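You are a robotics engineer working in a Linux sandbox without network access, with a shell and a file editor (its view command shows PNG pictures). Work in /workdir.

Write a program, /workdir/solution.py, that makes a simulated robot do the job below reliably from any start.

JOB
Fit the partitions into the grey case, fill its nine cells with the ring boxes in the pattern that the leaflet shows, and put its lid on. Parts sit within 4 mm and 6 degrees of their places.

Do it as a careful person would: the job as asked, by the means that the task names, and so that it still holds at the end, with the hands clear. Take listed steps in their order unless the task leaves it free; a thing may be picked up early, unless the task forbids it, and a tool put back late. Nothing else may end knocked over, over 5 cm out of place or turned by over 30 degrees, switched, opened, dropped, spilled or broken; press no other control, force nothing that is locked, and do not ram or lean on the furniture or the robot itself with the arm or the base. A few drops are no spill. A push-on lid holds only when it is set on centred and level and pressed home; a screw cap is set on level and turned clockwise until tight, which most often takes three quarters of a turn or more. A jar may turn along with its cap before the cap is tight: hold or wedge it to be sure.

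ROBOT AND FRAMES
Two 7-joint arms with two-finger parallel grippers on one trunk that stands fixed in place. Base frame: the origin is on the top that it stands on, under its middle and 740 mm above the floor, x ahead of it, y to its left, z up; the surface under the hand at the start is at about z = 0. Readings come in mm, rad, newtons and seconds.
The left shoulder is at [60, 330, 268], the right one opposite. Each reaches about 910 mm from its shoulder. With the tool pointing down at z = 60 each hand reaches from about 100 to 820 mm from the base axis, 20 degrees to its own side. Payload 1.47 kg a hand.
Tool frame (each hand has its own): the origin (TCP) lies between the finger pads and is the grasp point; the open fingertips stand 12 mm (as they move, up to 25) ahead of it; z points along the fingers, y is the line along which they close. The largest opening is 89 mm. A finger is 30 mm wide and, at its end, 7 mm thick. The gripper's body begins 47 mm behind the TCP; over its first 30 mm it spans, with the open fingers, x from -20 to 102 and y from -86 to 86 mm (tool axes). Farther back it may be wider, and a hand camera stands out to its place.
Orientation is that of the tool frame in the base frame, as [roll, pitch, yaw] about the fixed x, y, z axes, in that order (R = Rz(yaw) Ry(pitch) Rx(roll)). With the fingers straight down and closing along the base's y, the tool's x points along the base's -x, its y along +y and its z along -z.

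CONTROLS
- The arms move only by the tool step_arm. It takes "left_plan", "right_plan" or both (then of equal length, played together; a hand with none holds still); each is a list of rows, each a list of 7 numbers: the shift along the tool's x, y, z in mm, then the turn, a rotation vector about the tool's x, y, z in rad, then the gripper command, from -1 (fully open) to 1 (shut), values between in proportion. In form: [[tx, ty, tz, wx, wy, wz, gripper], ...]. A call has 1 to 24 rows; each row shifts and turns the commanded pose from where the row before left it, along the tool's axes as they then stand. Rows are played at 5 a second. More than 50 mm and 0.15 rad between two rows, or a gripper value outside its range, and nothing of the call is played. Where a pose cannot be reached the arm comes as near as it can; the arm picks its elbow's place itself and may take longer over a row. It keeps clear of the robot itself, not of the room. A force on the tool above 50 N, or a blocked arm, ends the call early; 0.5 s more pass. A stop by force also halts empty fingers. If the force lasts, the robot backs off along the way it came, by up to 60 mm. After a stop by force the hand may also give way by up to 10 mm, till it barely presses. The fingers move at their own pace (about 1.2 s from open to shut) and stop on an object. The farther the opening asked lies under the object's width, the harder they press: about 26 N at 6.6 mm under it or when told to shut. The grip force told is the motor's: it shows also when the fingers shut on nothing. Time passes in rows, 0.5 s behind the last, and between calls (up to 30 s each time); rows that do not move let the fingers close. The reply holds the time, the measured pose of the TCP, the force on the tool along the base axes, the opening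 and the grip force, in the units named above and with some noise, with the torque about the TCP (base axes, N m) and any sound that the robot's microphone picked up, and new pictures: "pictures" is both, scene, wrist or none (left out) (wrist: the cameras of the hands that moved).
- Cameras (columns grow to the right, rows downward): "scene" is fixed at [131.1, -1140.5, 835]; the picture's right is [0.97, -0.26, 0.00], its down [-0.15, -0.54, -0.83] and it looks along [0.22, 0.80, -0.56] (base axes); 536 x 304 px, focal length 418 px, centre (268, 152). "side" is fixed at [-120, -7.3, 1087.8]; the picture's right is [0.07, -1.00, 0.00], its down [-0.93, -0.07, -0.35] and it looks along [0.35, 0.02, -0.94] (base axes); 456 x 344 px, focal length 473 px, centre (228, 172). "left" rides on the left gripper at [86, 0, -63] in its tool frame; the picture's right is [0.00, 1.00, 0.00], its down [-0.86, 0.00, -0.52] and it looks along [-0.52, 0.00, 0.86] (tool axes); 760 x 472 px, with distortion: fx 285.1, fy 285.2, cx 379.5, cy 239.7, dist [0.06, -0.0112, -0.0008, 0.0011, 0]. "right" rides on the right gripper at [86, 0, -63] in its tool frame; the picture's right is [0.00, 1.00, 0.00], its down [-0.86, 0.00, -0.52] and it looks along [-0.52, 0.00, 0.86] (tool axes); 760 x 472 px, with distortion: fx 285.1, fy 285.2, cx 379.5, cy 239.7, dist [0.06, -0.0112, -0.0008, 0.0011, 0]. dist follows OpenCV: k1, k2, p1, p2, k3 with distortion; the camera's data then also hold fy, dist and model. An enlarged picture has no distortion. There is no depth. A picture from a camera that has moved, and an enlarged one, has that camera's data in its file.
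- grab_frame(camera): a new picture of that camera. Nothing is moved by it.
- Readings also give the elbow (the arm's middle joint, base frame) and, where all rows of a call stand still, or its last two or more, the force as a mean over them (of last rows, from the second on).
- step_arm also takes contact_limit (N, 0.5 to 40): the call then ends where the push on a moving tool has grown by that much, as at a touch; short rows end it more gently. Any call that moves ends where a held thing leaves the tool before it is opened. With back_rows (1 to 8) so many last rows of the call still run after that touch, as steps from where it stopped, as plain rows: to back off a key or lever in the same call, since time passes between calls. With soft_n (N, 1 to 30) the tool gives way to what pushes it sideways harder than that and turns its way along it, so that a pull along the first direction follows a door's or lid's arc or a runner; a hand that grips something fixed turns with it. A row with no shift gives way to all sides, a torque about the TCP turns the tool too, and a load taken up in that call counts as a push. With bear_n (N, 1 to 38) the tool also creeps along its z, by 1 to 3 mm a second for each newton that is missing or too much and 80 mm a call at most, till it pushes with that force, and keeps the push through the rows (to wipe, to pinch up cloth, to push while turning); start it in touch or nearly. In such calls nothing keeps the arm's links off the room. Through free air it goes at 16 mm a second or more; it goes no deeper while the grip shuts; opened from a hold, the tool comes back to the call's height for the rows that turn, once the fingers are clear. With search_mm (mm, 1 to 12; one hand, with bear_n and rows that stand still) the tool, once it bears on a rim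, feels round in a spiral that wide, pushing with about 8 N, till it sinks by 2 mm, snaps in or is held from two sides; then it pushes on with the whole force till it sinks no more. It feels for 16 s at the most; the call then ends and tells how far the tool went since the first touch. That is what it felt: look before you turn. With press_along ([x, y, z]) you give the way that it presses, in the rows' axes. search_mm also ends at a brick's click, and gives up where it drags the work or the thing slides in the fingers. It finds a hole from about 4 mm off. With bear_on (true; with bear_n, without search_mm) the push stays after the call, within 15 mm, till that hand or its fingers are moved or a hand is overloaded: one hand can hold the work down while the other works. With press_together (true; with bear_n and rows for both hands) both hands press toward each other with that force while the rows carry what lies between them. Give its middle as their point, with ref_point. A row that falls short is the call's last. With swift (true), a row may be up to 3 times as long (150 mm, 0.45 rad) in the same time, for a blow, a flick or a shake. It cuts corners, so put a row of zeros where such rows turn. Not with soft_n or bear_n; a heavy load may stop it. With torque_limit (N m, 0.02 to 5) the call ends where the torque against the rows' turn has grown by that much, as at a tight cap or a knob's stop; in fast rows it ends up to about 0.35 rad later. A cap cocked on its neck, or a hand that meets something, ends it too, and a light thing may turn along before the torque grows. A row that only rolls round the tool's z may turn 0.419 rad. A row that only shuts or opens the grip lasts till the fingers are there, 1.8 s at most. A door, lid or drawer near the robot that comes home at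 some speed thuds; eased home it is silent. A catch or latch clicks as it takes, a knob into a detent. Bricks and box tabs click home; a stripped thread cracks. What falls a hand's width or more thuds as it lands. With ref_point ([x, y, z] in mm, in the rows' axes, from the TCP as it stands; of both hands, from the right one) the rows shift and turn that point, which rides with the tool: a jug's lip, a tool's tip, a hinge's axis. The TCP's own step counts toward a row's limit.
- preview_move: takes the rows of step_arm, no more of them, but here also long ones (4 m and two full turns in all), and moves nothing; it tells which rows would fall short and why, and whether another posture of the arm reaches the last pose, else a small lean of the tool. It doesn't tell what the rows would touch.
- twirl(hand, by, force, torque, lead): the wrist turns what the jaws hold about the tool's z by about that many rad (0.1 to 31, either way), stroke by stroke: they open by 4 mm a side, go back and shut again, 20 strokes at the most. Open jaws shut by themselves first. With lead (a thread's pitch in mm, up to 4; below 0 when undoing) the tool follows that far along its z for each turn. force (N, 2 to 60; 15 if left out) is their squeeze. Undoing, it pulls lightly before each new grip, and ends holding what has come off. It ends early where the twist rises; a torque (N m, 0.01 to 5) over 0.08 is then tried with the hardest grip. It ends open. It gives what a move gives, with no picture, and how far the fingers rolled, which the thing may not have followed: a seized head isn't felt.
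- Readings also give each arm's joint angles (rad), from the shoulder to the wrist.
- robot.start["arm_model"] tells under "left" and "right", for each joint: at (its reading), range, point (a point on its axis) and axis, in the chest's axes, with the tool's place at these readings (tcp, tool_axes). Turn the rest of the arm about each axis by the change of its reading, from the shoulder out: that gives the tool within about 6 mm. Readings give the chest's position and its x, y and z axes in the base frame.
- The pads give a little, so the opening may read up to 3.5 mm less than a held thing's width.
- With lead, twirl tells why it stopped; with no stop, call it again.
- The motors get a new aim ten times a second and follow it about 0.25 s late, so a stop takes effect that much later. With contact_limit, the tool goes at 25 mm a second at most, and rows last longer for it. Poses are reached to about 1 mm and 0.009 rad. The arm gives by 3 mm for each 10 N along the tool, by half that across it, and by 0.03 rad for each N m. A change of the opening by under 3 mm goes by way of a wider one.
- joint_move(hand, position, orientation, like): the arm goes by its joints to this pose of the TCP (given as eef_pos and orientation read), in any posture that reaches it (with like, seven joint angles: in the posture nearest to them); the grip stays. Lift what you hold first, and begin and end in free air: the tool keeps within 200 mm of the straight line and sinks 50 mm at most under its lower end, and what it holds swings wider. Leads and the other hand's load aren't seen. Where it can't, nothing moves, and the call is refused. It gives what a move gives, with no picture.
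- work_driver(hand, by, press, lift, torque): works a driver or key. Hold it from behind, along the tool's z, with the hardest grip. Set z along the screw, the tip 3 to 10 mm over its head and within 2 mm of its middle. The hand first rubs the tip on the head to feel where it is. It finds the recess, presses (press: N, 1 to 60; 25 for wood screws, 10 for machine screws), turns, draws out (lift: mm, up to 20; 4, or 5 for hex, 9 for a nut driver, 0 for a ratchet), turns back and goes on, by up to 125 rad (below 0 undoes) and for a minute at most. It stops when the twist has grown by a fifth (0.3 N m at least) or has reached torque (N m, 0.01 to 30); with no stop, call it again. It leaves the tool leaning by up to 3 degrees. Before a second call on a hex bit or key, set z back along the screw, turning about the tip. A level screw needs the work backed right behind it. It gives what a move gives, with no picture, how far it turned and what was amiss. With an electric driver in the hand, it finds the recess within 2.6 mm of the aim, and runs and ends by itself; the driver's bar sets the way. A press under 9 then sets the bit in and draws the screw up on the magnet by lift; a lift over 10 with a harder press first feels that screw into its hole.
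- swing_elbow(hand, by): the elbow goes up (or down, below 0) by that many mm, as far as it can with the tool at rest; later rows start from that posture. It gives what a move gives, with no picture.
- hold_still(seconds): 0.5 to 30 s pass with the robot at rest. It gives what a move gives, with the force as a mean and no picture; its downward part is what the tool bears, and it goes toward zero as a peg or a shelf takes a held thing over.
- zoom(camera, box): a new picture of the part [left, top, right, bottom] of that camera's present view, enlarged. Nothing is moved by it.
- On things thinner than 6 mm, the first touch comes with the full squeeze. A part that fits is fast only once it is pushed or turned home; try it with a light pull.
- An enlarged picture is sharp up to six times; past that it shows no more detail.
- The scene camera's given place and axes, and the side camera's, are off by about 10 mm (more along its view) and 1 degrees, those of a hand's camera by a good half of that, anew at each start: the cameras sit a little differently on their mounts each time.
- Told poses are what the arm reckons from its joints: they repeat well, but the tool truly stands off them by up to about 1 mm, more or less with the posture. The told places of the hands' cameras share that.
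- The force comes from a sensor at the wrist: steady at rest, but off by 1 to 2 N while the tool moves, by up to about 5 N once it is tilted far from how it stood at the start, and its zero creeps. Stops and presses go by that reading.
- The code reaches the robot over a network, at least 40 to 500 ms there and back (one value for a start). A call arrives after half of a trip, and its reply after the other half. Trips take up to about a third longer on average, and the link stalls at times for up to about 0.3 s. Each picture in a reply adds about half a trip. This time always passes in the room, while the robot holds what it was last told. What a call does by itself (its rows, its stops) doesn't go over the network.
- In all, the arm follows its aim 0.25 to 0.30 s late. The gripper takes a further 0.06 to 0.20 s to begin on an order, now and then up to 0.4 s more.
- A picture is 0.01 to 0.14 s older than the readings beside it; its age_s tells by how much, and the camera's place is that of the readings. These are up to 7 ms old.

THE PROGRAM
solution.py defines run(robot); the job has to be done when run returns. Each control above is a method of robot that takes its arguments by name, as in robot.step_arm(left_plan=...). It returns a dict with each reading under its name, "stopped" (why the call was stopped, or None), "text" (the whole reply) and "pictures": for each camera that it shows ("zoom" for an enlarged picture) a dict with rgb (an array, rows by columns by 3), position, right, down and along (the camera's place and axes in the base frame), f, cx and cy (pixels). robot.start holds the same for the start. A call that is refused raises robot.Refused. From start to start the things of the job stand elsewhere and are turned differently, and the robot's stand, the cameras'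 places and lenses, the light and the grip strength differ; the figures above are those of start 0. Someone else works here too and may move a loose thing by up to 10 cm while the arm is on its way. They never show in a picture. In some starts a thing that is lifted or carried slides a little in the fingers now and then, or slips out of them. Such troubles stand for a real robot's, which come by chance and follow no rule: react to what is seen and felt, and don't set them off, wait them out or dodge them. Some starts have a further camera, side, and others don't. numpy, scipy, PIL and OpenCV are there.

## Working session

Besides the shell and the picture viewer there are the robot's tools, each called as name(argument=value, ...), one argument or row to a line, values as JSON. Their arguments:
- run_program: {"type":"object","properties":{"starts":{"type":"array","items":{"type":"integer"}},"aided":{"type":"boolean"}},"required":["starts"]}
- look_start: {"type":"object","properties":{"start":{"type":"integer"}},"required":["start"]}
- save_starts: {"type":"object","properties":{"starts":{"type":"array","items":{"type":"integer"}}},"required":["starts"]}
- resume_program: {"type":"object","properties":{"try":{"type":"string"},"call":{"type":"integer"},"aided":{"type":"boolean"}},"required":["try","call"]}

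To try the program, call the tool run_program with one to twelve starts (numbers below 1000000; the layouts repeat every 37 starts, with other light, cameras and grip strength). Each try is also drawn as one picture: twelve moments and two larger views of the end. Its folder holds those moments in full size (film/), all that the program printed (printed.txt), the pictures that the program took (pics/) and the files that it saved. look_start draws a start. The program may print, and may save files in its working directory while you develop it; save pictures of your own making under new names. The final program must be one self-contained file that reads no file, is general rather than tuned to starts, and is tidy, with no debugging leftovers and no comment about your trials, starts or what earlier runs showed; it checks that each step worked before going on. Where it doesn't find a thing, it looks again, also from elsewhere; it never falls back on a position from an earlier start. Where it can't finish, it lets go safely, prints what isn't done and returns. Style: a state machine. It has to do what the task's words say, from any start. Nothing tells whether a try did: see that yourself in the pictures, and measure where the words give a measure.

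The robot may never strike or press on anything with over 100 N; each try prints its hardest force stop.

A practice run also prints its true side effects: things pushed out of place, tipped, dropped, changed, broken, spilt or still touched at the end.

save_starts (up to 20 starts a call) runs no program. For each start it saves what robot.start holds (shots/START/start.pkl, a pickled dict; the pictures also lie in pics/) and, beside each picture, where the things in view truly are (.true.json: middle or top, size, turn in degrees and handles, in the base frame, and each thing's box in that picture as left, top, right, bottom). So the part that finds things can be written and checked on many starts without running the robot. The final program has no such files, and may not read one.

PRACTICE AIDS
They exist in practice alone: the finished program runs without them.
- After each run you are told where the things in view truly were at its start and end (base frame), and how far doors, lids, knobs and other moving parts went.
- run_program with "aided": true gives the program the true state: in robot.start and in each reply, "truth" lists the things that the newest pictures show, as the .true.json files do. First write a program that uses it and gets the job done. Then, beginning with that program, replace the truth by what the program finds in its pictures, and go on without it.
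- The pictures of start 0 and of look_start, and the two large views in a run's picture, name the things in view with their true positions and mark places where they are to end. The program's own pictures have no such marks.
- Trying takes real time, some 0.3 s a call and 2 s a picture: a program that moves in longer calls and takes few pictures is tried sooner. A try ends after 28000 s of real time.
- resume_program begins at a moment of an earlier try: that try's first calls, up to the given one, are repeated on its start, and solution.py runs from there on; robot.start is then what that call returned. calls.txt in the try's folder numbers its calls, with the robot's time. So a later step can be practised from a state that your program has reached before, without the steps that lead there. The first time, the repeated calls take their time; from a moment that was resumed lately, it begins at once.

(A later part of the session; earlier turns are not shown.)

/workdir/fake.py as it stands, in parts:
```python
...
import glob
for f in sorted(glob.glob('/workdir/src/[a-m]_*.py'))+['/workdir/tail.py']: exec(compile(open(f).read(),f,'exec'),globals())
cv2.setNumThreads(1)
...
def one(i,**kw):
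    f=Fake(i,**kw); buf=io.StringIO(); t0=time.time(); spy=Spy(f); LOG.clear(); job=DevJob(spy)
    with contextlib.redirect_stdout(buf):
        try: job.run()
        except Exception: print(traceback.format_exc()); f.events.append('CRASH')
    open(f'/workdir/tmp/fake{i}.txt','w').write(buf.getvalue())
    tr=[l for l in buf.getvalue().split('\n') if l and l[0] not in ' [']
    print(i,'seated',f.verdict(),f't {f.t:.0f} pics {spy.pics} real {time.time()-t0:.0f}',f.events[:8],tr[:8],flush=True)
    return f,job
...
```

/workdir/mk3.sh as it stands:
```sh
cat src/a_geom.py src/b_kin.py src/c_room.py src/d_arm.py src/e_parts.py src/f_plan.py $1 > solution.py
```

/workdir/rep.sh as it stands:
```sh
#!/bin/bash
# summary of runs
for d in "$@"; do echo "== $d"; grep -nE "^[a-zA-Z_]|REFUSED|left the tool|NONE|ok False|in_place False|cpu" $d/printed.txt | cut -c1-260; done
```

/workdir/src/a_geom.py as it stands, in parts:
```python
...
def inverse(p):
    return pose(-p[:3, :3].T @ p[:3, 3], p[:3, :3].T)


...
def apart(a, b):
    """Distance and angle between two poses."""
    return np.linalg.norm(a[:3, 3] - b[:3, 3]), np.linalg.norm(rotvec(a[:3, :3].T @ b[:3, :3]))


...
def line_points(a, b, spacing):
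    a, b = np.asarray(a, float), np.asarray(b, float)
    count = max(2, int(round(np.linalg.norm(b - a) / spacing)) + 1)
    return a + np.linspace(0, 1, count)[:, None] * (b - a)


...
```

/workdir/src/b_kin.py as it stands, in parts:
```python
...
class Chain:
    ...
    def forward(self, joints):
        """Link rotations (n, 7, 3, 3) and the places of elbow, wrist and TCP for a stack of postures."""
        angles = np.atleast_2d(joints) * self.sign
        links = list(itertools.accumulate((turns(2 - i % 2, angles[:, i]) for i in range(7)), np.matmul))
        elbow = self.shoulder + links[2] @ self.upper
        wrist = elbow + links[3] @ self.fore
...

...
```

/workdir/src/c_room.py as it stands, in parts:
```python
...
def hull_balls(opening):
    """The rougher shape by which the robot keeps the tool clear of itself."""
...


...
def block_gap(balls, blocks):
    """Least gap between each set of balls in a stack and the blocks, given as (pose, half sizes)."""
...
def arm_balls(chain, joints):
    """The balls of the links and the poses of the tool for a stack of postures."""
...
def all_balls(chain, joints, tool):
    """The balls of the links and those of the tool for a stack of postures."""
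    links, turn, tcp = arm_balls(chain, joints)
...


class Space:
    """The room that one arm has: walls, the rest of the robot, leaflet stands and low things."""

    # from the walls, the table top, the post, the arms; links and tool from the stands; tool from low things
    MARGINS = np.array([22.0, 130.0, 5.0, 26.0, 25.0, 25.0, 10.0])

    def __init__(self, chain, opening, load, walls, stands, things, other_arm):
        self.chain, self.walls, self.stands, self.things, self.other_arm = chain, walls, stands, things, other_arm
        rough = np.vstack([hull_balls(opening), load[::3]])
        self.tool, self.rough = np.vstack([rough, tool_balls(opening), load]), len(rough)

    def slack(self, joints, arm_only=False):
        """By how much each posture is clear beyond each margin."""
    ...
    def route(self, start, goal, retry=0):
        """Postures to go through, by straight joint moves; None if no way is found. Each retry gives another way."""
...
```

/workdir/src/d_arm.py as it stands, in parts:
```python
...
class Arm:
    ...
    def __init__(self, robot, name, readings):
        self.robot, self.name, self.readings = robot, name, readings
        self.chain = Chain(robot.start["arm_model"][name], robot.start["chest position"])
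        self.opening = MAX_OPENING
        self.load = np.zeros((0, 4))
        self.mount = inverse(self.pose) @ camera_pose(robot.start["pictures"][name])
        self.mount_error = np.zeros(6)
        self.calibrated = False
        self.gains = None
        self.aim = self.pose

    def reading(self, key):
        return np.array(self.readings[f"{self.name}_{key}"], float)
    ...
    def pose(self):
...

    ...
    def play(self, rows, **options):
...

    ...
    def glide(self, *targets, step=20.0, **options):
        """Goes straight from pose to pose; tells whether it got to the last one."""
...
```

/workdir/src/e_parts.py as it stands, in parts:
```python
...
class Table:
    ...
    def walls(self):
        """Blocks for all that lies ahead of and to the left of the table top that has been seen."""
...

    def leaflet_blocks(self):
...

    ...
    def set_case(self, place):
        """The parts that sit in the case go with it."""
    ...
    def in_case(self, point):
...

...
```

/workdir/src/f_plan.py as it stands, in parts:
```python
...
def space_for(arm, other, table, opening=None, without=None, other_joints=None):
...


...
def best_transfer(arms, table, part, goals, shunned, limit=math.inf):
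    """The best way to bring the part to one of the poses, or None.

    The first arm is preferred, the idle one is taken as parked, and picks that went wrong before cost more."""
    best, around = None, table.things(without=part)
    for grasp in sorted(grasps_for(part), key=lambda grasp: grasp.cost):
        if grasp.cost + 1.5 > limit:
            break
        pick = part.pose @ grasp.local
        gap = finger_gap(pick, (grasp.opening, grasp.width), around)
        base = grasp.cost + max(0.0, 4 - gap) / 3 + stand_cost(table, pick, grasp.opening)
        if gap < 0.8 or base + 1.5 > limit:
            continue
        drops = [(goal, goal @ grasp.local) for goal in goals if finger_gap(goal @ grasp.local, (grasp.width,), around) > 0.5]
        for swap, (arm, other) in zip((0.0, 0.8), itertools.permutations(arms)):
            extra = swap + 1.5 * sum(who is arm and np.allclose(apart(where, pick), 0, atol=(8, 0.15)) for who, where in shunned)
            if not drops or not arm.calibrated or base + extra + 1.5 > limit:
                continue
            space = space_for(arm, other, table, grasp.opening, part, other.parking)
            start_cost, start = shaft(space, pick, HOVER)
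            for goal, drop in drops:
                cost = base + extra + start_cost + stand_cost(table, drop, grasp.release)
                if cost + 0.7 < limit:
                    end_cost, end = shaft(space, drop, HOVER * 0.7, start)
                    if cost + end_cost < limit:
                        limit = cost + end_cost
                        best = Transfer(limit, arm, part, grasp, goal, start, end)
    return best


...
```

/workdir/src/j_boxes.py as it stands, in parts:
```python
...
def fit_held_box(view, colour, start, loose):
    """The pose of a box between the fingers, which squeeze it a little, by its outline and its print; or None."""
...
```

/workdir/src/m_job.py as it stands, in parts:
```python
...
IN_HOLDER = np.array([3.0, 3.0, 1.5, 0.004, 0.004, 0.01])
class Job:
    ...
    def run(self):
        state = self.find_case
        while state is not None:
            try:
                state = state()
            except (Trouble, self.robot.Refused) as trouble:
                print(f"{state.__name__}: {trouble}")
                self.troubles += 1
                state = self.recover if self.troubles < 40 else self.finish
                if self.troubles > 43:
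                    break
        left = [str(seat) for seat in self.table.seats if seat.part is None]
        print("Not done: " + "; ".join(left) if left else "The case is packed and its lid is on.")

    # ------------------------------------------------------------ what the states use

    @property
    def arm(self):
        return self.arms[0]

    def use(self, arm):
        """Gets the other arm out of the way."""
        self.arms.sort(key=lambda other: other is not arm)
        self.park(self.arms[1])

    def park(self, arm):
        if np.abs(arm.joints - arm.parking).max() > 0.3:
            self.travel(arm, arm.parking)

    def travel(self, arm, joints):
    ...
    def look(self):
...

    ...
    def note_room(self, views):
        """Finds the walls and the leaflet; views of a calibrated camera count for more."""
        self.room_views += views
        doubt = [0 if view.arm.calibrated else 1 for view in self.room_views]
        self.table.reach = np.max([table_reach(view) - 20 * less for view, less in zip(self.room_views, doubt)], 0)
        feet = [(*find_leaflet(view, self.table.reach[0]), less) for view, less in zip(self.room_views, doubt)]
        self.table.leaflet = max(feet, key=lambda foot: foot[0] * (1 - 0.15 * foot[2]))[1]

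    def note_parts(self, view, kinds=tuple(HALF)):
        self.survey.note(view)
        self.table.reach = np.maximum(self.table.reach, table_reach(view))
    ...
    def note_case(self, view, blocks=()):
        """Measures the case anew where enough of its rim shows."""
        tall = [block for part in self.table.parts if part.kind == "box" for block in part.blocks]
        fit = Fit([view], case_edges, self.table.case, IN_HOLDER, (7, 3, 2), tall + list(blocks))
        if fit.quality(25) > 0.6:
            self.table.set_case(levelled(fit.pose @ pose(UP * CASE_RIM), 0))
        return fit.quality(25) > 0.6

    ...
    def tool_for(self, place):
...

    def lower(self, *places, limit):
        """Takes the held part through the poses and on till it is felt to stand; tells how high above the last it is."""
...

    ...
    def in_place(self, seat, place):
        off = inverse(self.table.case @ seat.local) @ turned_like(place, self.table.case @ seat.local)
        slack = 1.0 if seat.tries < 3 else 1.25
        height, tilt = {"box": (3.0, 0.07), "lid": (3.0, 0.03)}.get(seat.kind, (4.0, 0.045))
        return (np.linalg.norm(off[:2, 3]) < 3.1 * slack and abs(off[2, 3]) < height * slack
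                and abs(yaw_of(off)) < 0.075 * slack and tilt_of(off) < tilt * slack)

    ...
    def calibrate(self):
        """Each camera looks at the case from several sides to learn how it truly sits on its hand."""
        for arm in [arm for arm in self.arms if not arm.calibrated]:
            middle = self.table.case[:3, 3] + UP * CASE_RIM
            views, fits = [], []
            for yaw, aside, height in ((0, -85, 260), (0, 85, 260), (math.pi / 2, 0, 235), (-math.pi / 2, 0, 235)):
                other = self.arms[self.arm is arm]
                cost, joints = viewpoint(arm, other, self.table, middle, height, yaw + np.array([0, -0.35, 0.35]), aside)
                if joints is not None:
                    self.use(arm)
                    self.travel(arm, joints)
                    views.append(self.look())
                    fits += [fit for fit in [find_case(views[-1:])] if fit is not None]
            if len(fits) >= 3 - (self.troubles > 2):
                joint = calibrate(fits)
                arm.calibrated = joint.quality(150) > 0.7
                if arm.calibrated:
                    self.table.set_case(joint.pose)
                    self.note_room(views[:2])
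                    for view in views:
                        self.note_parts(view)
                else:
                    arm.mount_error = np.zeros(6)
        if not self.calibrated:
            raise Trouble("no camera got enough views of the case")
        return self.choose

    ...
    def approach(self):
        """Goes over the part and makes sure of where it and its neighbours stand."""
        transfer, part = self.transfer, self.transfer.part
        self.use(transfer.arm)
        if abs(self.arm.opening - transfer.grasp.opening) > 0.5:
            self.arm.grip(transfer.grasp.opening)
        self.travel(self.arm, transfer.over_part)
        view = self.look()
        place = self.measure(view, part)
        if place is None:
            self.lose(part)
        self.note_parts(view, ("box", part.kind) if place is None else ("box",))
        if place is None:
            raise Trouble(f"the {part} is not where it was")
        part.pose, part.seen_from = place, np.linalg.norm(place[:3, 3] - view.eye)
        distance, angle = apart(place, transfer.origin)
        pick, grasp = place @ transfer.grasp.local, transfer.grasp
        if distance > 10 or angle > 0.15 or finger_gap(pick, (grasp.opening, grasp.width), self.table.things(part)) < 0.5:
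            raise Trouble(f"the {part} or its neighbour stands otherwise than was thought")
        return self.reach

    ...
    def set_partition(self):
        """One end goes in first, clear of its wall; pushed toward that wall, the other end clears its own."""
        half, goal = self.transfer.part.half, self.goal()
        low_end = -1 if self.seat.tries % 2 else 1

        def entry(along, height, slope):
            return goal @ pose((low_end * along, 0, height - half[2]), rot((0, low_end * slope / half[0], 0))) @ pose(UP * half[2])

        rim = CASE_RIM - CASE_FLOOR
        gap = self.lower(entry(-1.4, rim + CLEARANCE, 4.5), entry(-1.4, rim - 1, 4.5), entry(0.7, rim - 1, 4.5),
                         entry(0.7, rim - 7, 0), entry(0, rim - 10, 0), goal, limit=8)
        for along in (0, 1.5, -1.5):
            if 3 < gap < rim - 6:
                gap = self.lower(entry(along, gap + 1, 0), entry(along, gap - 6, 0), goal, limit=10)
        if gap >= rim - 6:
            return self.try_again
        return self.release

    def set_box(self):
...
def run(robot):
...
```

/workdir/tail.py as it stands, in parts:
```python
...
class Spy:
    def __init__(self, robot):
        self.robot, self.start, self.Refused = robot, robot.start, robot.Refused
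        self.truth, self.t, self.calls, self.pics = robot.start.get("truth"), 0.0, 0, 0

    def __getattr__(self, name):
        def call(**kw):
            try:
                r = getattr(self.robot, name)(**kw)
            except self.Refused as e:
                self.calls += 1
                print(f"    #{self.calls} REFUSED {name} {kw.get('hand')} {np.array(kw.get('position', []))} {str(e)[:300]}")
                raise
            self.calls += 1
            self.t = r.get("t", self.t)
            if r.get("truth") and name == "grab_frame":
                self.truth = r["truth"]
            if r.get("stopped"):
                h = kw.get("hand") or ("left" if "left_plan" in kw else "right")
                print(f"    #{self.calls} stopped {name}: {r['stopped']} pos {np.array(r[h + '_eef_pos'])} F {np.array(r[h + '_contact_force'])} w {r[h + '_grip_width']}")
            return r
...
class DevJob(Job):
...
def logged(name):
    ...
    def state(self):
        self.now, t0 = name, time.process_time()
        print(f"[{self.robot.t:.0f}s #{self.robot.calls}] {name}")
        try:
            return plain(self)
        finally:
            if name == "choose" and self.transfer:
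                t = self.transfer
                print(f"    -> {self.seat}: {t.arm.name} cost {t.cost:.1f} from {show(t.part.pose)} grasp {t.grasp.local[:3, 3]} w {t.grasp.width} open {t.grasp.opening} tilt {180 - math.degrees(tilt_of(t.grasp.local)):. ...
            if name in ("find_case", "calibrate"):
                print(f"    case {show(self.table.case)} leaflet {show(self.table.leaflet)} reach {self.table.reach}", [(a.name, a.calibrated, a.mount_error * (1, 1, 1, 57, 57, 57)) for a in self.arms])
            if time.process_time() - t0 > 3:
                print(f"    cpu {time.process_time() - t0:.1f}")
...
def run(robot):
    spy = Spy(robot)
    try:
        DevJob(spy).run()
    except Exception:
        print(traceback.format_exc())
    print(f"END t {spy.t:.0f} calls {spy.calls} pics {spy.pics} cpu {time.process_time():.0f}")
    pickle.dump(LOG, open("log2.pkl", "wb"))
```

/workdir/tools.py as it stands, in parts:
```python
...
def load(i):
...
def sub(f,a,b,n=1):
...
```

```bash
cd /workdir && sed -n '/^\[.*choose/,/short partition at (0, 34)/p' runs/014_start53/printed.txt | cut -c1-290 | head -120
```

```text
[46s #18] choose
    -> long partition at (28, 0) in the case: left cost 5.4 from [ 214.3 -365.1   17. ] yaw -89.9 tilt 0.0 grasp [-12.    0.   21.7] w 3 open 14.0 tilt 0
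[46s #18] approach
    pic 8 call 21 tool [ 212.1 -353.4  113. ]
    measure long partition: [ 212.8 -364.3   17. ] yaw -89.8 tilt 0.0 err [-0.2  0.7  0. ] yaw 0.2
    saw 0, known 12
[60s #21] reach
    pic 9 call 23 tool [ 211.7 -352.4   38.9]
    measure long partition: [ 212.8 -364.    17. ] yaw -89.8 tilt 0.0 err [-0.2  1.   0. ] yaw 0.2
[64s #23] grasp
    #25 stopped step_arm: stopped in row 6 (left hand): the held thing left the tool; the commanded pose is now the measured one pos [ 212.3 -352.5   76.7] F [-0.4 -0.4  0.4] w 0.0
grasp: the long partition is not between the fingers
[68s #25] recover
[71s #27] choose
    -> long partition at (28, 0) in the case: right cost 6.3 from [ 212.8 -364.3   17. ] yaw -89.8 tilt 0.0 grasp [19.  -0.  25.7] w 3 open 14.0 tilt 26
[71s #27] approach
    pic 10 call 32 tool [ 211.2 -383.   117.3]
    measure long partition: [ 212.1 -364.5   17. ] yaw -89.5 tilt 0.0 err [-0.9 -0.5  0. ] yaw 0.5
    saw 0, known 12
[84s #32] reach
    pic 11 call 34 tool [ 211.  -383.7   42.7]
    measure long partition: [ 212.2 -365.3   17. ] yaw -89.8 tilt 0.0 err [-0.8 -1.3  0. ] yaw 0.2
[88s #34] grasp
[93s #36] carry
[96s #37] line_up
    pic 12 call 39 tool [342.8 -90.6  72. ]
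    held: [ 342.7 -109.    45.9] yaw 89.9 tilt 0.4 err [-0.3  1.  -0.1] yaw -0.1 vs expected [0.7 0.2 0. ] yaw -0.0 tilt 0.0
    case ok True moved [-0.4 -1.1] -0.06 err [-0.5 -0.4] 0.10
[97s #39] set_partition
    #40 stopped step_arm: stopped in row 15 (right hand): the force on the tool changed by as much as was asked; the commanded pose now lies on the row's line, as far along as the tool got pos [343.  -91.3  40.1] F [-0.2  1.2  1.3] w 2.8
    lowered: gap -0.1 F [-0.2  1.2  1.3] T [-1. -6.  6.]
[102s #40] release
[104s #42] verify
    pic 13 call 44 tool [282.  -93.3  99.5]
    case ok True moved [ 0.2 -1. ] 0.08 err [-0.2 -1.5] 0.18
    in_place True: [1.  0.8 1.9] yaw 0.1 tilt 0.5
[106s #44] choose
[106s #44] search
    pic 14 call 46 tool [ 201.  -369.8  240. ]
    saw 4, known 13
      blue ring box [142.8 -86.3  20. ] err [ 0.8 -2.3  0. ] yaw 0.1
      long partition [ 179.7 -366.1   17. ] err [ 0.7 -1.1  0. ] yaw -0.1
      short partition [ 281.4 -366.1   17. ] err [ 0.4 -1.1  0. ] yaw 0.1
      short partition [ 247.4 -366.1   17. ] err [ 0.4 -1.1  0. ] yaw 0.1
[108s #46] choose
    -> long partition at (-28, 0) in the case: right cost 6.9 from [ 179.7 -366.1   17. ] yaw -90.1 tilt 0.0 grasp [20.7 -0.  25.8] w 3 open 14.0 tilt 36
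[108s #46] approach
    pic 15 call 49 tool [ 179.1 -387.3  117.5]
    measure long partition: [ 178.2 -367.1   17. ] yaw -89.9 tilt 0.0 err [-0.8 -2.1  0. ] yaw 0.1
    saw 0, known 13
[114s #49] reach
    pic 16 call 51 tool [ 176.2 -387.8   42.2]
    measure long partition: [ 178.2 -366.7   17. ] yaw -89.8 tilt 0.0 err [-0.8 -1.7  0. ] yaw 0.2
[119s #51] grasp
[124s #53] carry
[130s #58] line_up
    pic 17 call 60 tool [286.4 -91.3  71.2]
    held: [ 286.7 -112.    45.5] yaw 90.3 tilt 0.3 err [-0.3  2.  -0.5] yaw 0.3 vs expected [ 0.  -0.2  0. ] yaw 0.2 tilt 0.0
    case ok True moved [-0.4  1.1] 0.17 err [-0.6 -0.4] 0.36
[132s #60] set_partition
    #61 stopped step_arm: stopped in row 12 (right hand): the force on the tool changed by as much as was asked; the commanded pose now lies on the row's line, as far along as the tool got pos [286.2 -89.5  49. ] F [-0.4  0.4  1.8] w 2.8
    lowered: gap 9.5 F [-0.4  0.4  1.8] T [-10.  -2.   1.]
    #62 stopped step_arm: stopped in row 4 (right hand): the force on the tool changed by as much as was asked; the commanded pose now lies on the row's line, as far along as the tool got pos [285.9 -89.2  49. ] F [-0.1  1.4  1.1] w 2.8
    lowered: gap 9.3 F [-0.1  1.4  1.1] T [-19.   2.  -2.]
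    #63 stopped step_arm: stopped in row 4 (right hand): the force on the tool changed by as much as was asked; the commanded pose now lies on the row's line, as far along as the tool got pos [286.1 -88.1  48.7] F [-0.4 -0.6  3.6] w 2.8
    lowered: gap 9.1 F [-0.4 -0.6  3.6] T [-4.  3. -2.]
    #64 stopped step_arm: stopped in row 4 (right hand): the force on the tool changed by as much as was asked; the commanded pose now lies on the row's line, as far along as the tool got pos [286.1 -88.3  48.7] F [-0.5  0.7  1.9] w 2.8
    lowered: gap 9.0 F [-0.5  0.7  1.9] T [-6. -1.  3.]
[139s #64] release
[142s #66] verify
    pic 18 call 68 tool [346.6 -88.4 108.5]
    case ok True moved [ 0.7 -0.7] -0.17 err [ 0.1 -1. ] 0.18
    in_place False: [ 1.3  0.7 12.3] yaw -0.3 tilt 6.3
verify: the long partition does not sit right
[144s #68] recover
[144s #68] choose
    in_place False: [ 1.3  0.7 12.3] yaw -0.3 tilt 6.3
    -> long partition at (-28, 0) in the case: right cost 1.4 from [ 286.3 -109.8   26.3] yaw 89.9 tilt 6.3 grasp [12.  -0.  21.7] w 3 open 14.0 tilt 0
[144s #68] approach
    pic 19 call 71 tool [286.1 -95.9 121.4]
    measure long partition: [ 285.8 -110.6   26.4] yaw 90.4 tilt 6.3 err [-0.2  0.4  0.4] yaw 0.4
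    saw 1, known 13
[146s #71] reach
    pic 20 call 73 tool [285.1 -97.2  46.1]
    measure long partition: [ 285.4 -110.6   26.4] yaw 90.1 tilt 6.3 err [-0.6  0.4  0.4] yaw 0.1
[151s #73] grasp
[156s #75] carry
[157s #76] line_up
    pic 21 call 78 tool [ 286.7 -100.2   67.7]
    held: [ 286.3 -111.2   46. ] yaw 89.6 tilt 0.2 err [-0.7  0.8  0. ] yaw -0.4 vs expected [0.9 0.4 0. ] yaw -0.4 tilt 0.0
    case ok True moved [-1.1  1. ] 0.18 err [-1.  0.] 0.37
[158s #78] set_partition
    #79 stopped step_arm: stopped in row 15 (right hand): the force on the tool changed by as much as was asked; the commanded pose now lies on the row's line, as far along as the tool got pos [286.3 -98.8  36.6] F [ 0.  -0.4  1.6] w 3.2
    lowered: gap 0.9 F [ 0.  -0.4  1.6] T [14. -1. -1.]
[162s #79] release
[165s #81] verify
    pic 22 call 83 tool [346.8 -99.3  95.9]
    case ok True moved [ 0.4 -0.2] -0.04 err [-0.6 -0.2] 0.33
    in_place True: [-0.4  0.1  1.5] yaw -0.1 tilt 0.4
[166s #83] choose
    -> short partition at (0, 34) in the case: right cost 3.1 from [ 281.4 -366.1   17. ] yaw -89.9 tilt 0.0 grasp [ 0.   0.  21.7] w 3 open 14.0 tilt 0
[194s #98] choose
    -> short partition at (0, -34) in the case: left cost 4.2 from [ 247.4 -366.1   17. ] yaw -89.9 tilt 0.0 grasp [-4.5  0.  24.6] w 3 open 14.0 tilt 14
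[194s #98] approach
    pic 27 call 102 tool [ 248.4 -360.5  117.3]
    measure short partition: [ 247.2 -364.3   17. ] yaw -89.8 tilt 0.0 err [0.2 0.7 0. ] yaw 0.2
    saw 0, known 13
[202s #102] reach
    pic 28 call 104 tool [ 247.5 -358.4   41.1]
    measure short partition: [ 247.8 -364.4   17. ] yaw -89.9 tilt 0.0 err [0.8 0.6 0. ] yaw 0.1
[207s #104] grasp
[212s #106] carry
[215s #107] line_up
    pic 29 call 109 tool [ 319.2 -144.3   70.5]
    held: [ 313.4 -144.4   46.3] yaw -179.5 tilt 0.2 err [-0.6 -0.4  0.3] yaw 0.5 vs expected [ 0.7 -0.   0. ] yaw -0.0 tilt 0.0
    case ok True moved [ 0.6 -0.1] -0.11 err [ 0.6 -0.2] 0.15
[216s #109] set_partition
    #110 stopped step_arm: stopped in row 17 (left hand): the force on the tool changed by as much as was asked; the commanded pose now lies on the row's line, as far along as the tool got pos [ 320.5 -144.8   38.3] F [-0.6  0.3  0.8] w 3.2
    lowered: gap 0.1 F [-0.6  0.3  0.8] T [ 3. -9. -2.]
[221s #110] release
```

```bash
cd /workdir && cp -r src tmp/src_v14 && python - <<'E'
from tools import sub
sub('c_room.py','MARGINS = np.array([22.0,','MARGINS = np.array([32.0,')
sub('d_arm.py','''    @property
    def parking(self):
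        """High over its own side, with the shoulder's bulge turned to the back."""
        side = self.chain.sign[0]
        return np.array([1.45 * side, -0.1, -1.45 * side, 1.25, 0.0, 1.9, -1.6 * side]) * self.chain.sign
''','''    def choose_parking(self, walls):
        """High over its own side, with the shoulder's bulge turned to the back; it leans away from a near wall."""
        side = self.chain.sign[0]
        for lean in (-0.1, 0.12, 0.22):
            self.parking = np.array([1.45 * side, lean, -1.45 * side, 1.25, 0.0, 1.9, -1.6 * side]) * self.chain.sign
            if block_gap(arm_balls(self.chain, self.parking)[0], walls)[0] > 50:
                break
''')
sub('d_arm.py','''        self.gains = None
''','''        self.gains = None
        self.case = None  # where this arm's camera found the case
        self.parking = None
''')
sub('m_job.py','''        self.table.leaflet = max(feet, key=lambda foot: foot[0] * (1 - 0.15 * foot[2]))[1]
''','''        self.table.leaflet = max(feet, key=lambda foot: foot[0] * (1 - 0.15 * foot[2]))[1]
        for arm in self.arms:
            arm.choose_parking(self.table.walls())
''')
sub('m_job.py','''        """Measures the case anew where enough of its rim shows."""''','''        """Measures the case anew where enough of its rim shows; its holder leaves it little play."""''')
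sub('m_job.py','fit = Fit([view], case_edges, self.table.case, IN_HOLDER, (7, 3, 2), tall + list(blocks))','fit = Fit([view], case_edges, view.arm.case, IN_HOLDER, (6, 3, 2), tall + list(blocks))')
sub('m_job.py','''                    self.table.set_case(joint.pose)
''','''                    arm.case = joint.pose
                    self.table.set_case(joint.pose)
''')
sub('m_job.py','''        slack = 1.0 if seat.tries < 3 else 1.25
        height, tilt = {"box": (3.0, 0.07), "lid": (3.0, 0.03)}.get(seat.kind, (4.0, 0.045))
        return (np.linalg.norm(off[:2, 3]) < 3.1 * slack and''','''        slack = 1 + 0.08 * min(seat.tries, 4)
        height, tilt = {"box": (3.0, 0.07), "lid": (3.0, 0.03)}.get(seat.kind, (4.0, 0.045))
        return (np.linalg.norm(off[:2, 3]) < 2.7 * slack and''')
sub('m_job.py','''        view = self.look()
        place = fit_held_box(view, part.colour, part.pose, (3, 3, 0, 0, 0, 0.05)) if''','''        if self.table.in_case(part.pose[:3, 3]):
            return self.grasp
        view = self.look()
        place = fit_held_box(view, part.colour, part.pose, (3, 3, 0, 0, 0, 0.05)) if''')
sub('m_job.py','''        for along in (0, 1.5, -1.5):
            if 3 < gap < rim - 6:
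                gap = self.lower(entry(along, gap + 1, 0), entry(along, gap - 6, 0), goal, limit=10)
        if gap >= rim - 6:
            return self.try_again
        return self.release
''','''        for along in (4, -4):
            if 3 < gap < rim - 6:
                self.arm.glide(self.tool_for(entry(along, gap + 1, 0)), step=0.7, contact_limit=6)
                felt = (inverse(goal) @ self.arm.pose @ self.held)[0, 3] * low_end - 0.5 * np.sign(along)
                gap = self.lower(entry(felt, gap, 0), entry(felt, 0, 0), limit=10)
        return self.release if gap < rim - 6 else self.try_again
''')
sub('m_job.py','''        """One end goes in first, clear of its wall; pushed toward that wall, the other end clears its own."""''','''        """One end goes in first, clear of its wall; pushed toward that wall, the other end clears its own.

        If an end stays up on the rim, the partition is slid along till it is felt to touch a wall."""''')
sub('f_plan.py','''            extra = swap + 1.5 * sum(who is arm and np.allclose(apart(where, pick), 0, atol=(8, 0.15)) for who, where in shunned)
''','''            failures = sum(who is arm and np.allclose(apart(where, pick), 0, atol=(8, 0.15)) for who, where in shunned)
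            extra = swap + 1.5 * max(0, failures - 1)
''')
sub('f_plan.py','picks that went wrong before cost more','picks that keep going wrong cost more')
sub('m_job.py','except (Trouble, self.robot.Refused) as trouble:','except Exception as trouble:')
E
python - <<'E'
s=open('/workdir/tail.py').read()
s=s.replace('''            if r.get("stopped"):
''','''            if name in ("joint_move", "step_arm") and self.job and self.job.table.case is not None:
                h = kw.get("hand") or ("left" if "left_plan" in kw else "right")
                arm = next(a for a in self.job.arms if a.name == h)
                q = np.array(r[h + "_joint angles"])
                links, tool = all_balls(arm.chain, q, hull_balls(arm.width))
                wall = block_gap(np.concatenate([links[:, 6:], tool], 1), self.job.table.walls())[0]
                stand = block_gap(links[:, 6:], self.job.table.leaflet_blocks())[0]
                dev = np.linalg.norm((links - arm_balls(arm.chain, kw["like"])[0])[0, :, :3], axis=1).max() if name == "joint_move" else 0
                if wall < 26 or stand < 18 or dev > 20:
                    print(f"    #{self.calls} CLOSE {name} {h} wall {wall:.0f} leaflet {stand:.0f} deviation {dev:.0f} q {np.array2string(q, precision=2)}")
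            if "leant" in r.get("text", "") or "sound" in r.get("text", "").lower() or "thud" in r.get("text", ""):
                print(f"    #{self.calls} NOTE", [l for l in r["text"].split(chr(10)) if "leant" in l or "sound" in l.lower() or "thud" in l])
            if r.get("stopped"):
''')
s=s.replace('''robot.start.get("truth"), 0.0, 0, 0
''','''robot.start.get("truth"), 0.0, 0, 0
        self.job = None
''')
s=s.replace('''        DevJob(spy).run()
''','''        spy.job = DevJob(spy)
        spy.job.run()
''')
s=s.replace('''            return plain(self)
        finally:''','''            return plain(self)
        except Exception as e:
            if not isinstance(e, (Trouble, self.robot.Refused)):
                print("CRASH", traceback.format_exc())
            raise
        finally:''')
open('/workdir/tail.py','w').write(s)
s=open('/workdir/fake.py').read()
s=s.replace("job=DevJob(spy)","job=spy.job=DevJob(spy)")
open('/workdir/fake.py','w').write(s)
E
sed -i 's/REFUSED|/REFUSED|CLOSE|NOTE|/' rep.sh
(python fake.py "[12,16,24,30,20,21,22,0,1,2,3,4,5,6,7,8,9,10,11]" > tmp/f1.txt 2>&1 &) ; (python fake.py "[13,14,15,17,18,19,23,25,26,27,28,29,31,32,33,34,35,36]" > tmp/f2.txt 2>&1 &) ; sleep 560; cat tmp/f1.txt tmp/f2.txt
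```

```text
12 seated 14 t 342 pics 66 real 43 [] ['The case is packed and its lid is on.']
16 seated 14 t 361 pics 66 real 91 [] ['approach: no way was found for the left arm', 'approach: no way was found for the left arm', 'approach: no way was found for the left arm', 'approach: no way was found for the left arm', 'approach: no way was found for the left arm', 'approach: no way was found for the left arm', 'approach: no way was found for the left arm', 'approach: no way was found for the left arm']
24 seated 14 t 328 pics 66 real 49 [] ['The case is packed and its lid is on.']
30 seated 14 t 335 pics 65 real 44 [] ['The case is packed and its lid is on.']
20 seated 14 t 326 pics 66 real 37 [] ['The case is packed and its lid is on.']
21 seated 14 t 337 pics 66 real 43 [] ['The case is packed and its lid is on.']
22 seated 14 t 345 pics 65 real 46 [] ['The case is packed and its lid is on.']
0 seated 14 t 314 pics 65 real 49 [] ['The case is packed and its lid is on.']
1 seated 14 t 323 pics 65 real 46 [] ['The case is packed and its lid is on.']
2 seated 14 t 322 pics 65 real 49 [] ['The case is packed and its lid is on.']
3 seated 14 t 332 pics 65 real 42 [] ['The case is packed and its lid is on.']
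13 seated 14 t 346 pics 66 real 45 [] ['The case is packed and its lid is on.']
14 seated 14 t 338 pics 67 real 47 [] ['The case is packed and its lid is on.']
15 seated 14 t 321 pics 65 real 44 [] ['The case is packed and its lid is on.']
17 seated 14 t 319 pics 66 real 49 [] ['The case is packed and its lid is on.']
18 seated 14 t 333 pics 65 real 42 [] ['The case is packed and its lid is on.']
19 seated 14 t 329 pics 65 real 38 [] ['The case is packed and its lid is on.']
23 seated 14 t 341 pics 67 real 47 ['out of reach', 'out of reach'] ['reach: the fingers did not get down to the green ring box', 'reach: the fingers did not get down to the green ring box', 'The case is packed and its lid is on.']
25 seated 14 t 319 pics 65 real 48 [] ['The case is packed and its lid is on.']
26 seated 14 t 329 pics 65 real 51 [] ['The case is packed and its lid is on.']
27 seated 14 t 332 pics 65 real 49 [] ['The case is packed and its lid is on.']
28 seated 14 t 322 pics 65 real 48 [] ['The case is packed and its lid is on.']
29 seated 14 t 331 pics 65 real 42 [] ['The case is packed and its lid is on.']
```

```bash
cd /workdir; cat tmp/f1.txt tmp/f2.txt | cut -c1-260; pgrep -af fake.py; grep -c CLOSE tmp/fake*.txt | grep -v ":0"; grep -nE "^[a-z]|->|^\[.*(choose|search)" tmp/fake16.txt | cut -c1-220 | head -70
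```

```text
12 seated 14 t 342 pics 66 real 43 [] ['The case is packed and its lid is on.']
16 seated 14 t 361 pics 66 real 91 [] ['approach: no way was found for the left arm', 'approach: no way was found for the left arm', 'approach: no way was found for the left arm', 'approach: no way was found for the left arm', 'approach: no way was found for t
24 seated 14 t 328 pics 66 real 49 [] ['The case is packed and its lid is on.']
30 seated 14 t 335 pics 65 real 44 [] ['The case is packed and its lid is on.']
20 seated 14 t 326 pics 66 real 37 [] ['The case is packed and its lid is on.']
21 seated 14 t 337 pics 66 real 43 [] ['The case is packed and its lid is on.']
22 seated 14 t 345 pics 65 real 46 [] ['The case is packed and its lid is on.']
0 seated 14 t 314 pics 65 real 49 [] ['The case is packed and its lid is on.']
1 seated 14 t 323 pics 65 real 46 [] ['The case is packed and its lid is on.']
2 seated 14 t 322 pics 65 real 49 [] ['The case is packed and its lid is on.']
3 seated 14 t 332 pics 65 real 42 [] ['The case is packed and its lid is on.']
4 seated 14 t 320 pics 65 real 47 [] ['The case is packed and its lid is on.']
5 seated 14 t 320 pics 65 real 45 [] ['The case is packed and its lid is on.']
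6 seated 14 t 333 pics 66 real 43 [] ['The case is packed and its lid is on.']
7 seated 14 t 343 pics 66 real 37 [] ['The case is packed and its lid is on.']
8 seated 14 t 312 pics 65 real 38 [] ['The case is packed and its lid is on.']
9 seated 14 t 340 pics 66 real 49 [] ['The case is packed and its lid is on.']
10 seated 14 t 314 pics 65 real 41 [] ['The case is packed and its lid is on.']
11 seated 14 t 308 pics 65 real 42 [] ['The case is packed and its lid is on.']
13 seated 14 t 346 pics 66 real 45 [] ['The case is packed and its lid is on.']
14 seated 14 t 338 pics 67 real 47 [] ['The case is packed and its lid is on.']
15 seated 14 t 321 pics 65 real 44 [] ['The case is packed and its lid is on.']
17 seated 14 t 319 pics 66 real 49 [] ['The case is packed and its lid is on.']
18 seated 14 t 333 pics 65 real 42 [] ['The case is packed and its lid is on.']
19 seated 14 t 329 pics 65 real 38 [] ['The case is packed and its lid is on.']
23 seated 14 t 341 pics 67 real 47 ['out of reach', 'out of reach'] ['reach: the fingers did not get down to the green ring box', 'reach: the fingers did not get down to the green ring box', 'The case is packed and its lid is on.']
25 seated 14 t 319 pics 65 real 48 [] ['The case is packed and its lid is on.']
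26 seated 14 t 329 pics 65 real 51 [] ['The case is packed and its lid is on.']
27 seated 14 t 332 pics 65 real 49 [] ['The case is packed and its lid is on.']
28 seated 14 t 322 pics 65 real 48 [] ['The case is packed and its lid is on.']
29 seated 14 t 331 pics 65 real 42 [] ['The case is packed and its lid is on.']
31 seated 14 t 319 pics 65 real 44 [] ['The case is packed and its lid is on.']
32 seated 14 t 327 pics 65 real 43 [] ['The case is packed and its lid is on.']
33 seated 14 t 338 pics 65 real 39 [] ['The case is packed and its lid is on.']
34 seated 14 t 323 pics 65 real 36 [] ['The case is packed and its lid is on.']
35 seated 14 t 326 pics 65 real 38 [] ['The case is packed and its lid is on.']
36 seated 14 t 314 pics 65 real 49 [] ['The case is packed and its lid is on.']
63:[29s #18] choose
64:    -> long partition at (28, 0) in the case: left cost 5.9 from [ 212.5 -364.8   17. ] yaw -90.1 tilt 0.0 grasp [-12.    0.   21.7] w 3 open 14.0 tilt 0
86:[49s #33] choose
87:    -> long partition at (-28, 0) in the case: right cost 8.0 from [ 178.5 -364.5   17. ] yaw -90.1 tilt 0.0 grasp [20.7 -0.  25.8] w 3 open 14.0 tilt 36
109:[81s #53] choose
110:    -> short partition at (0, 34) in the case: right cost 3.1 from [ 280.4 -364.7   17. ] yaw -90.1 tilt 0.0 grasp [ 0.   0.  21.7] w 3 open 14.0 tilt 0
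132:[103s #68] choose
133:    -> short partition at (0, -34) in the case: left cost 4.3 from [ 246.5 -364.6   17. ] yaw -90.2 tilt 0.0 grasp [-4.5  0.  24.6] w 3 open 14.0 tilt 14
155:[129s #85] choose
156:    -> blue ring box at (56, 68) in the case: left cost 1.2 from [142.1 -83.9  20. ] yaw 87.0 tilt 0.0 grasp [ 0.   0.  29.5] w 40.0 open 56.0 tilt 0
178:[148s #99] choose
179:    -> green ring box at (56, 0) in the case: left cost 1.7 from [344.6  79.5  20. ] yaw 166.9 tilt 0.0 grasp [ 0.   0.  29.5] w 40.0 open 56.0 tilt 0
201:[166s #113] choose
202:    -> red ring box at (56, -68) in the case: left cost 1.4 from [424.9  64.2  20. ] yaw 14.0 tilt 0.0 grasp [ 0.   0.  29.5] w 40.0 open 56.0 tilt 0
224:[186s #127] choose
225:    -> cream ring box at (0, 68) in the case: left cost 1.9 from [211.9  47.   20. ] yaw 4.0 tilt 0.0 grasp [ 0.   0.  29.5] w 40.0 open 56.0 tilt 0
247:[205s #141] choose
248:[205s #141] search
253:[215s #147] choose
254:    -> yellow ring box at (0, 0) in the case: right cost 5.6 from [ 39.  194.9  20. ] yaw 0.9 tilt 0.0 grasp [-0.  -3.9 30.6] w 54.0 open 70.0 tilt 14
256:approach: no way was found for the left arm
258:[215s #147] choose
259:    -> yellow ring box at (0, 0) in the case: right cost 4.8 from [ 39.  194.9  20. ] yaw 0.9 tilt 0.0 grasp [-0.  -3.9 30.6] w 54.0 open 70.0 tilt 14
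261:approach: no way was found for the left arm
263:[215s #147] choose
264:    -> yellow ring box at (0, 0) in the case: right cost 5.3 from [ 39.  194.9  20. ] yaw 0.9 tilt 0.0 grasp [ 0.   0.  27.6] w 54.0 open 70.0 tilt 0
266:approach: no way was found for the left arm
268:[215s #147] choose
269:    -> cream ring box at (0, -68) in the case: right cost 2.1 from [406.2 206.9  20. ] yaw 14.9 tilt 0.0 grasp [ 0.   0.  29.5] w 40.0 open 56.0 tilt 0
271:approach: no way was found for the left arm
273:[215s #147] choose
274:    -> cream ring box at (0, -68) in the case: right cost 2.1 from [406.2 206.9  20. ] yaw 14.9 tilt 0.0 grasp [ 0.   0.  29.5] w 40.0 open 56.0 tilt 0
276:approach: no way was found for the left arm
278:[215s #147] choose
279:    -> cream ring box at (0, -68) in the case: right cost 2.1 from [406.2 206.9  20. ] yaw 14.9 tilt 0.0 grasp [ 0.   0.  29.5] w 40.0 open 56.0 tilt 0
281:approach: no way was found for the left arm
283:[215s #147] choose
284:    -> red ring box at (-56, 68) in the case: right cost 1.5 from [117.9  99.   20. ] yaw 172.0 tilt 0.0 grasp [ 0.   0.  29.5] w 40.0 open 56.0 tilt 0
286:approach: no way was found for the left arm
288:[215s #147] choose
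289:    -> red ring box at (-56, 68) in the case: right cost 1.5 from [117.9  99.   20. ] yaw 172.0 tilt 0.0 grasp [ 0.   0.  29.5] w 40.0 open 56.0 tilt 0
291:approach: no way was found for the left arm
293:[215s #147] choose
294:    -> red ring box at (-56, 68) in the case: right cost 1.7 from [117.9  99.   20. ] yaw 172.0 tilt 0.0 grasp [ 0.   0.  29.5] w 40.0 open 56.0 tilt 0
296:approach: no way was found for the left arm
298:[215s #147] choose
299:    -> green ring box at (-56, 0) in the case: left cost 3.0 from [437.1 302.9  20. ] yaw 65.0 tilt 0.0 grasp [ 0.   0.  29.5] w 40.0 open 56.0 tilt 0
301:approach: no way was found for the left arm
303:[216s #148] choose
304:    -> green ring box at (-56, 0) in the case: left cost 2.2 from [437.1 302.9  20. ] yaw 65.0 tilt 0.0 grasp [ 0.   0.  29.5] w 40.0 open 56.0 tilt 0
306:approach: no way was found for the left arm
308:[216s #148] choose
309:    -> green ring box at (-56, 0) in the case: left cost 2.5 from [437.1 302.9  20. ] yaw 65.0 tilt 0.0 grasp [ 0.   0.  29.5] w 40.0 open 56.0 tilt 0
311:approach: no way was found for the left arm
313:[216s #148] choose
314:    -> blue ring box at (-56, -68) in the case: right cost 3.8 from [237.9 342.9  20. ] yaw 145.1 tilt 0.0 grasp [ 0.   0.  29.5] w 40.0 open 56.0 tilt 0
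316:approach: no way was found for the left arm
318:[216s #148] choose
319:    -> blue ring box at (-56, -68) in the case: right cost 3.0 from [237.9 342.9  20. ] yaw 145.1 tilt 0.0 grasp [ 0.   0.  29.5] w 40.0 open 56.0 tilt 0
321:approach: no way was found for the left arm
323:[216s #148] choose
324:    -> blue ring box at (-56, -68) in the case: right cost 3.1 from [237.9 342.9  20. ] yaw 145.1 tilt 0.0 grasp [ 0.   0.  29.5] w 40.0 open 56.0 tilt 0
326:approach: no way was found for the left arm
328:[216s #148] choose
329:    -> yellow ring box at (0, 0) in the case: right cost 5.3 from [ 39.  194.9  20. ] yaw 0.9 tilt 0.0 grasp [ 0.   0.  27.6] w 54.0 open 70.0 tilt 0
331:approach: no way was found for the left arm
333:[216s #148] choose
334:    -> yellow ring box at (0, 0) in the case: right cost 6.3 from [ 39.  194.9  20. ] yaw 0.9 tilt 0.0 grasp [-0.  -3.9 30.6] w 54.0 open 70.0 tilt 14
336:approach: no way was found for the left arm
338:[216s #148] choose
```

```bash
cd /workdir && cat > t_route.py <<'E'
import sys
exec(open('fake.py').read().split("if __name__")[0])
import pickle
class Stop(BaseException): pass
orig=Job.travel
def travel(self,arm,joints):
    q0=arm.joints
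    try: orig(self,arm,joints)
    except Trouble:
        sp=space_for(arm,self.arms[self.arm is arm],self.table)
        pickle.dump((sp,arm.joints,joints,travel.last),open('tmp/dead.pkl','wb')); raise Stop
    travel.last=(q0,joints)
Job.travel=travel
try: one(16)
except Stop: pass
sp,a,b,last=pickle.load(open('tmp/dead.pkl','rb'))
np.set_printoptions(precision=2)
print(a,b,last); print(sp.slack(np.array([a,b,last[0]]))); print(sp.chain.forward(np.array([a,b,last[0]]))[1:])
print(sp.slack(line_points(a,b,.3)))
print(sp.route(last[0],a), sp.route(a,last[0]))
E
python t_route.py; grep -n "reach: the fingers" -B12 tmp/fake23.txt | cut -c1-200 | head -40
```

```text
[-2.39 -1.96 -0.46  2.68 -0.62  2.36  1.25] [ 1.45  0.12 -1.45  1.25 -0.    1.9  -1.6 ] (array([ 0.53,  0.12,  0.45,  2.27, -0.08,  0.77, -0.54]), array([-2.39, -1.96, -0.46,  2.68, -0.62,  2.36,  1.25]))
[[ 15.27  41.61  73.82  41.15 223.72 487.51 166.91]
 [ 33.66 138.1  230.35  82.13 354.2  230.21 413.15]
 [ 76.95 138.1  175.99 120.81 218.51 139.93  35.18]]
(array([[255.06, 115.42, 200.42],
       [116.69, 295.12, 558.29],
       [119.27, 269.15, 553.46]]), array([[ 58.59, 164.3 , 487.33],
       [419.83, 273.8 , 734.24],
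       [275.79,  22.04, 359.17]]), array([[ -9.17, 198.63, 240.45],
       [490.13, 303.27, 487.45],
       [314.94, -41.01, 111.76]]))
[[  15.27   41.61   73.82   41.15  223.72  487.51  166.91]
 [  25.91   68.14   52.31   43.98  278.85  524.64  184.05]
 [  38.19   95.21   33.82   46.85  326.74  561.45  205.12]
 [  51.63  122.61  -24.81   49.41  354.78  594.25  229.41]
 [  64.95  138.1   -48.27   55.99  372.87  616.03  257.05]
 [   3.12  138.1   -24.57   65.6   384.93  636.11  268.05]
 [ -61.12  138.1     3.65   67.28  384.59  653.31  278.11]
 [-120.77  138.1    50.63   68.76  387.15  666.46  287.46]
 [-175.23  138.1    95.56   70.23  392.42  674.26  296.23]
 [-237.29  138.1   138.02   71.68  400.08  674.24  304.65]
 [-288.37  138.1   169.27   73.11  409.67  664.12  313.02]
 [-324.5   138.1   177.43   74.53  420.7   646.1   321.75]
 [-342.23  138.1   187.44   75.94  432.61  619.67  331.3 ]
 [-338.86  138.1   192.78   77.33  444.88  584.47  342.18]
 [-312.53  138.1   192.68   78.7   457.    528.33  354.87]
 [-270.56  138.1   196.05   80.06  468.53  457.71  369.74]
 [-210.8   138.1   202.33   81.4   479.12  386.06  387.01]
 [-130.89  138.1   211.47   82.73  427.95  321.19  393.86]
 [ -34.96  138.1   222.84   82.83  377.52  276.81  396.27]
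 [  33.66  138.1   230.35   82.13  354.2   230.21  413.15]]
None None
315-    pic 51 call 180 tool [312.  108.2 113.2]
316-    case ok True moved [-0.  -0.1] 0.00 err [-0.2  0.1] -0.05
317-    measure red ring box: [308.  108.2  23. ] yaw 90.0 tilt 0.0 err [-0.  0.  0.] yaw -0.0
318-    in_place True: [0.1 0.8 0. ] yaw 0.1 tilt 0.0
319-[253s #180] choose
320-    -> green ring box at (-56, 0) in the case: left cost 2.0 from [459.9 345.8  20. ] yaw 175.0 tilt 0.0 grasp [ 0.   0.  29.5] w 40.0 open 56.0 tilt 0
321-[253s #180] approach
322-    pic 52 call 184 tool [459.8 345.8 124.5]
323-    measure green ring box: [460. 346.  20.] yaw 175.0 tilt 0.0 err [-0. -0.  0.] yaw -0.0
324-    saw 2, known 16
325-[259s #184] reach
326-    !! out of reach
327:reach: the fingers did not get down to the green ring box
328-[260s #185] recover
329-[262s #186] choose
330-    -> green ring box at (-56, 0) in the case: left cost 2.0 from [460. 346.  20.] yaw 175.0 tilt 0.0 grasp [ 0.   0.  29.5] w 40.0 open 56.0 tilt 0
331-[262s #186] approach
332-    pic 53 call 188 tool [460.  346.  124.5]
333-    measure green ring box: [460. 346.  20.] yaw 175.0 tilt 0.0 err [-0. -0.  0.] yaw -0.0
334-    saw 2, known 16
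335-[263s #188] reach
336-    !! out of reach
337:reach: the fingers did not get down to the green ring box
```

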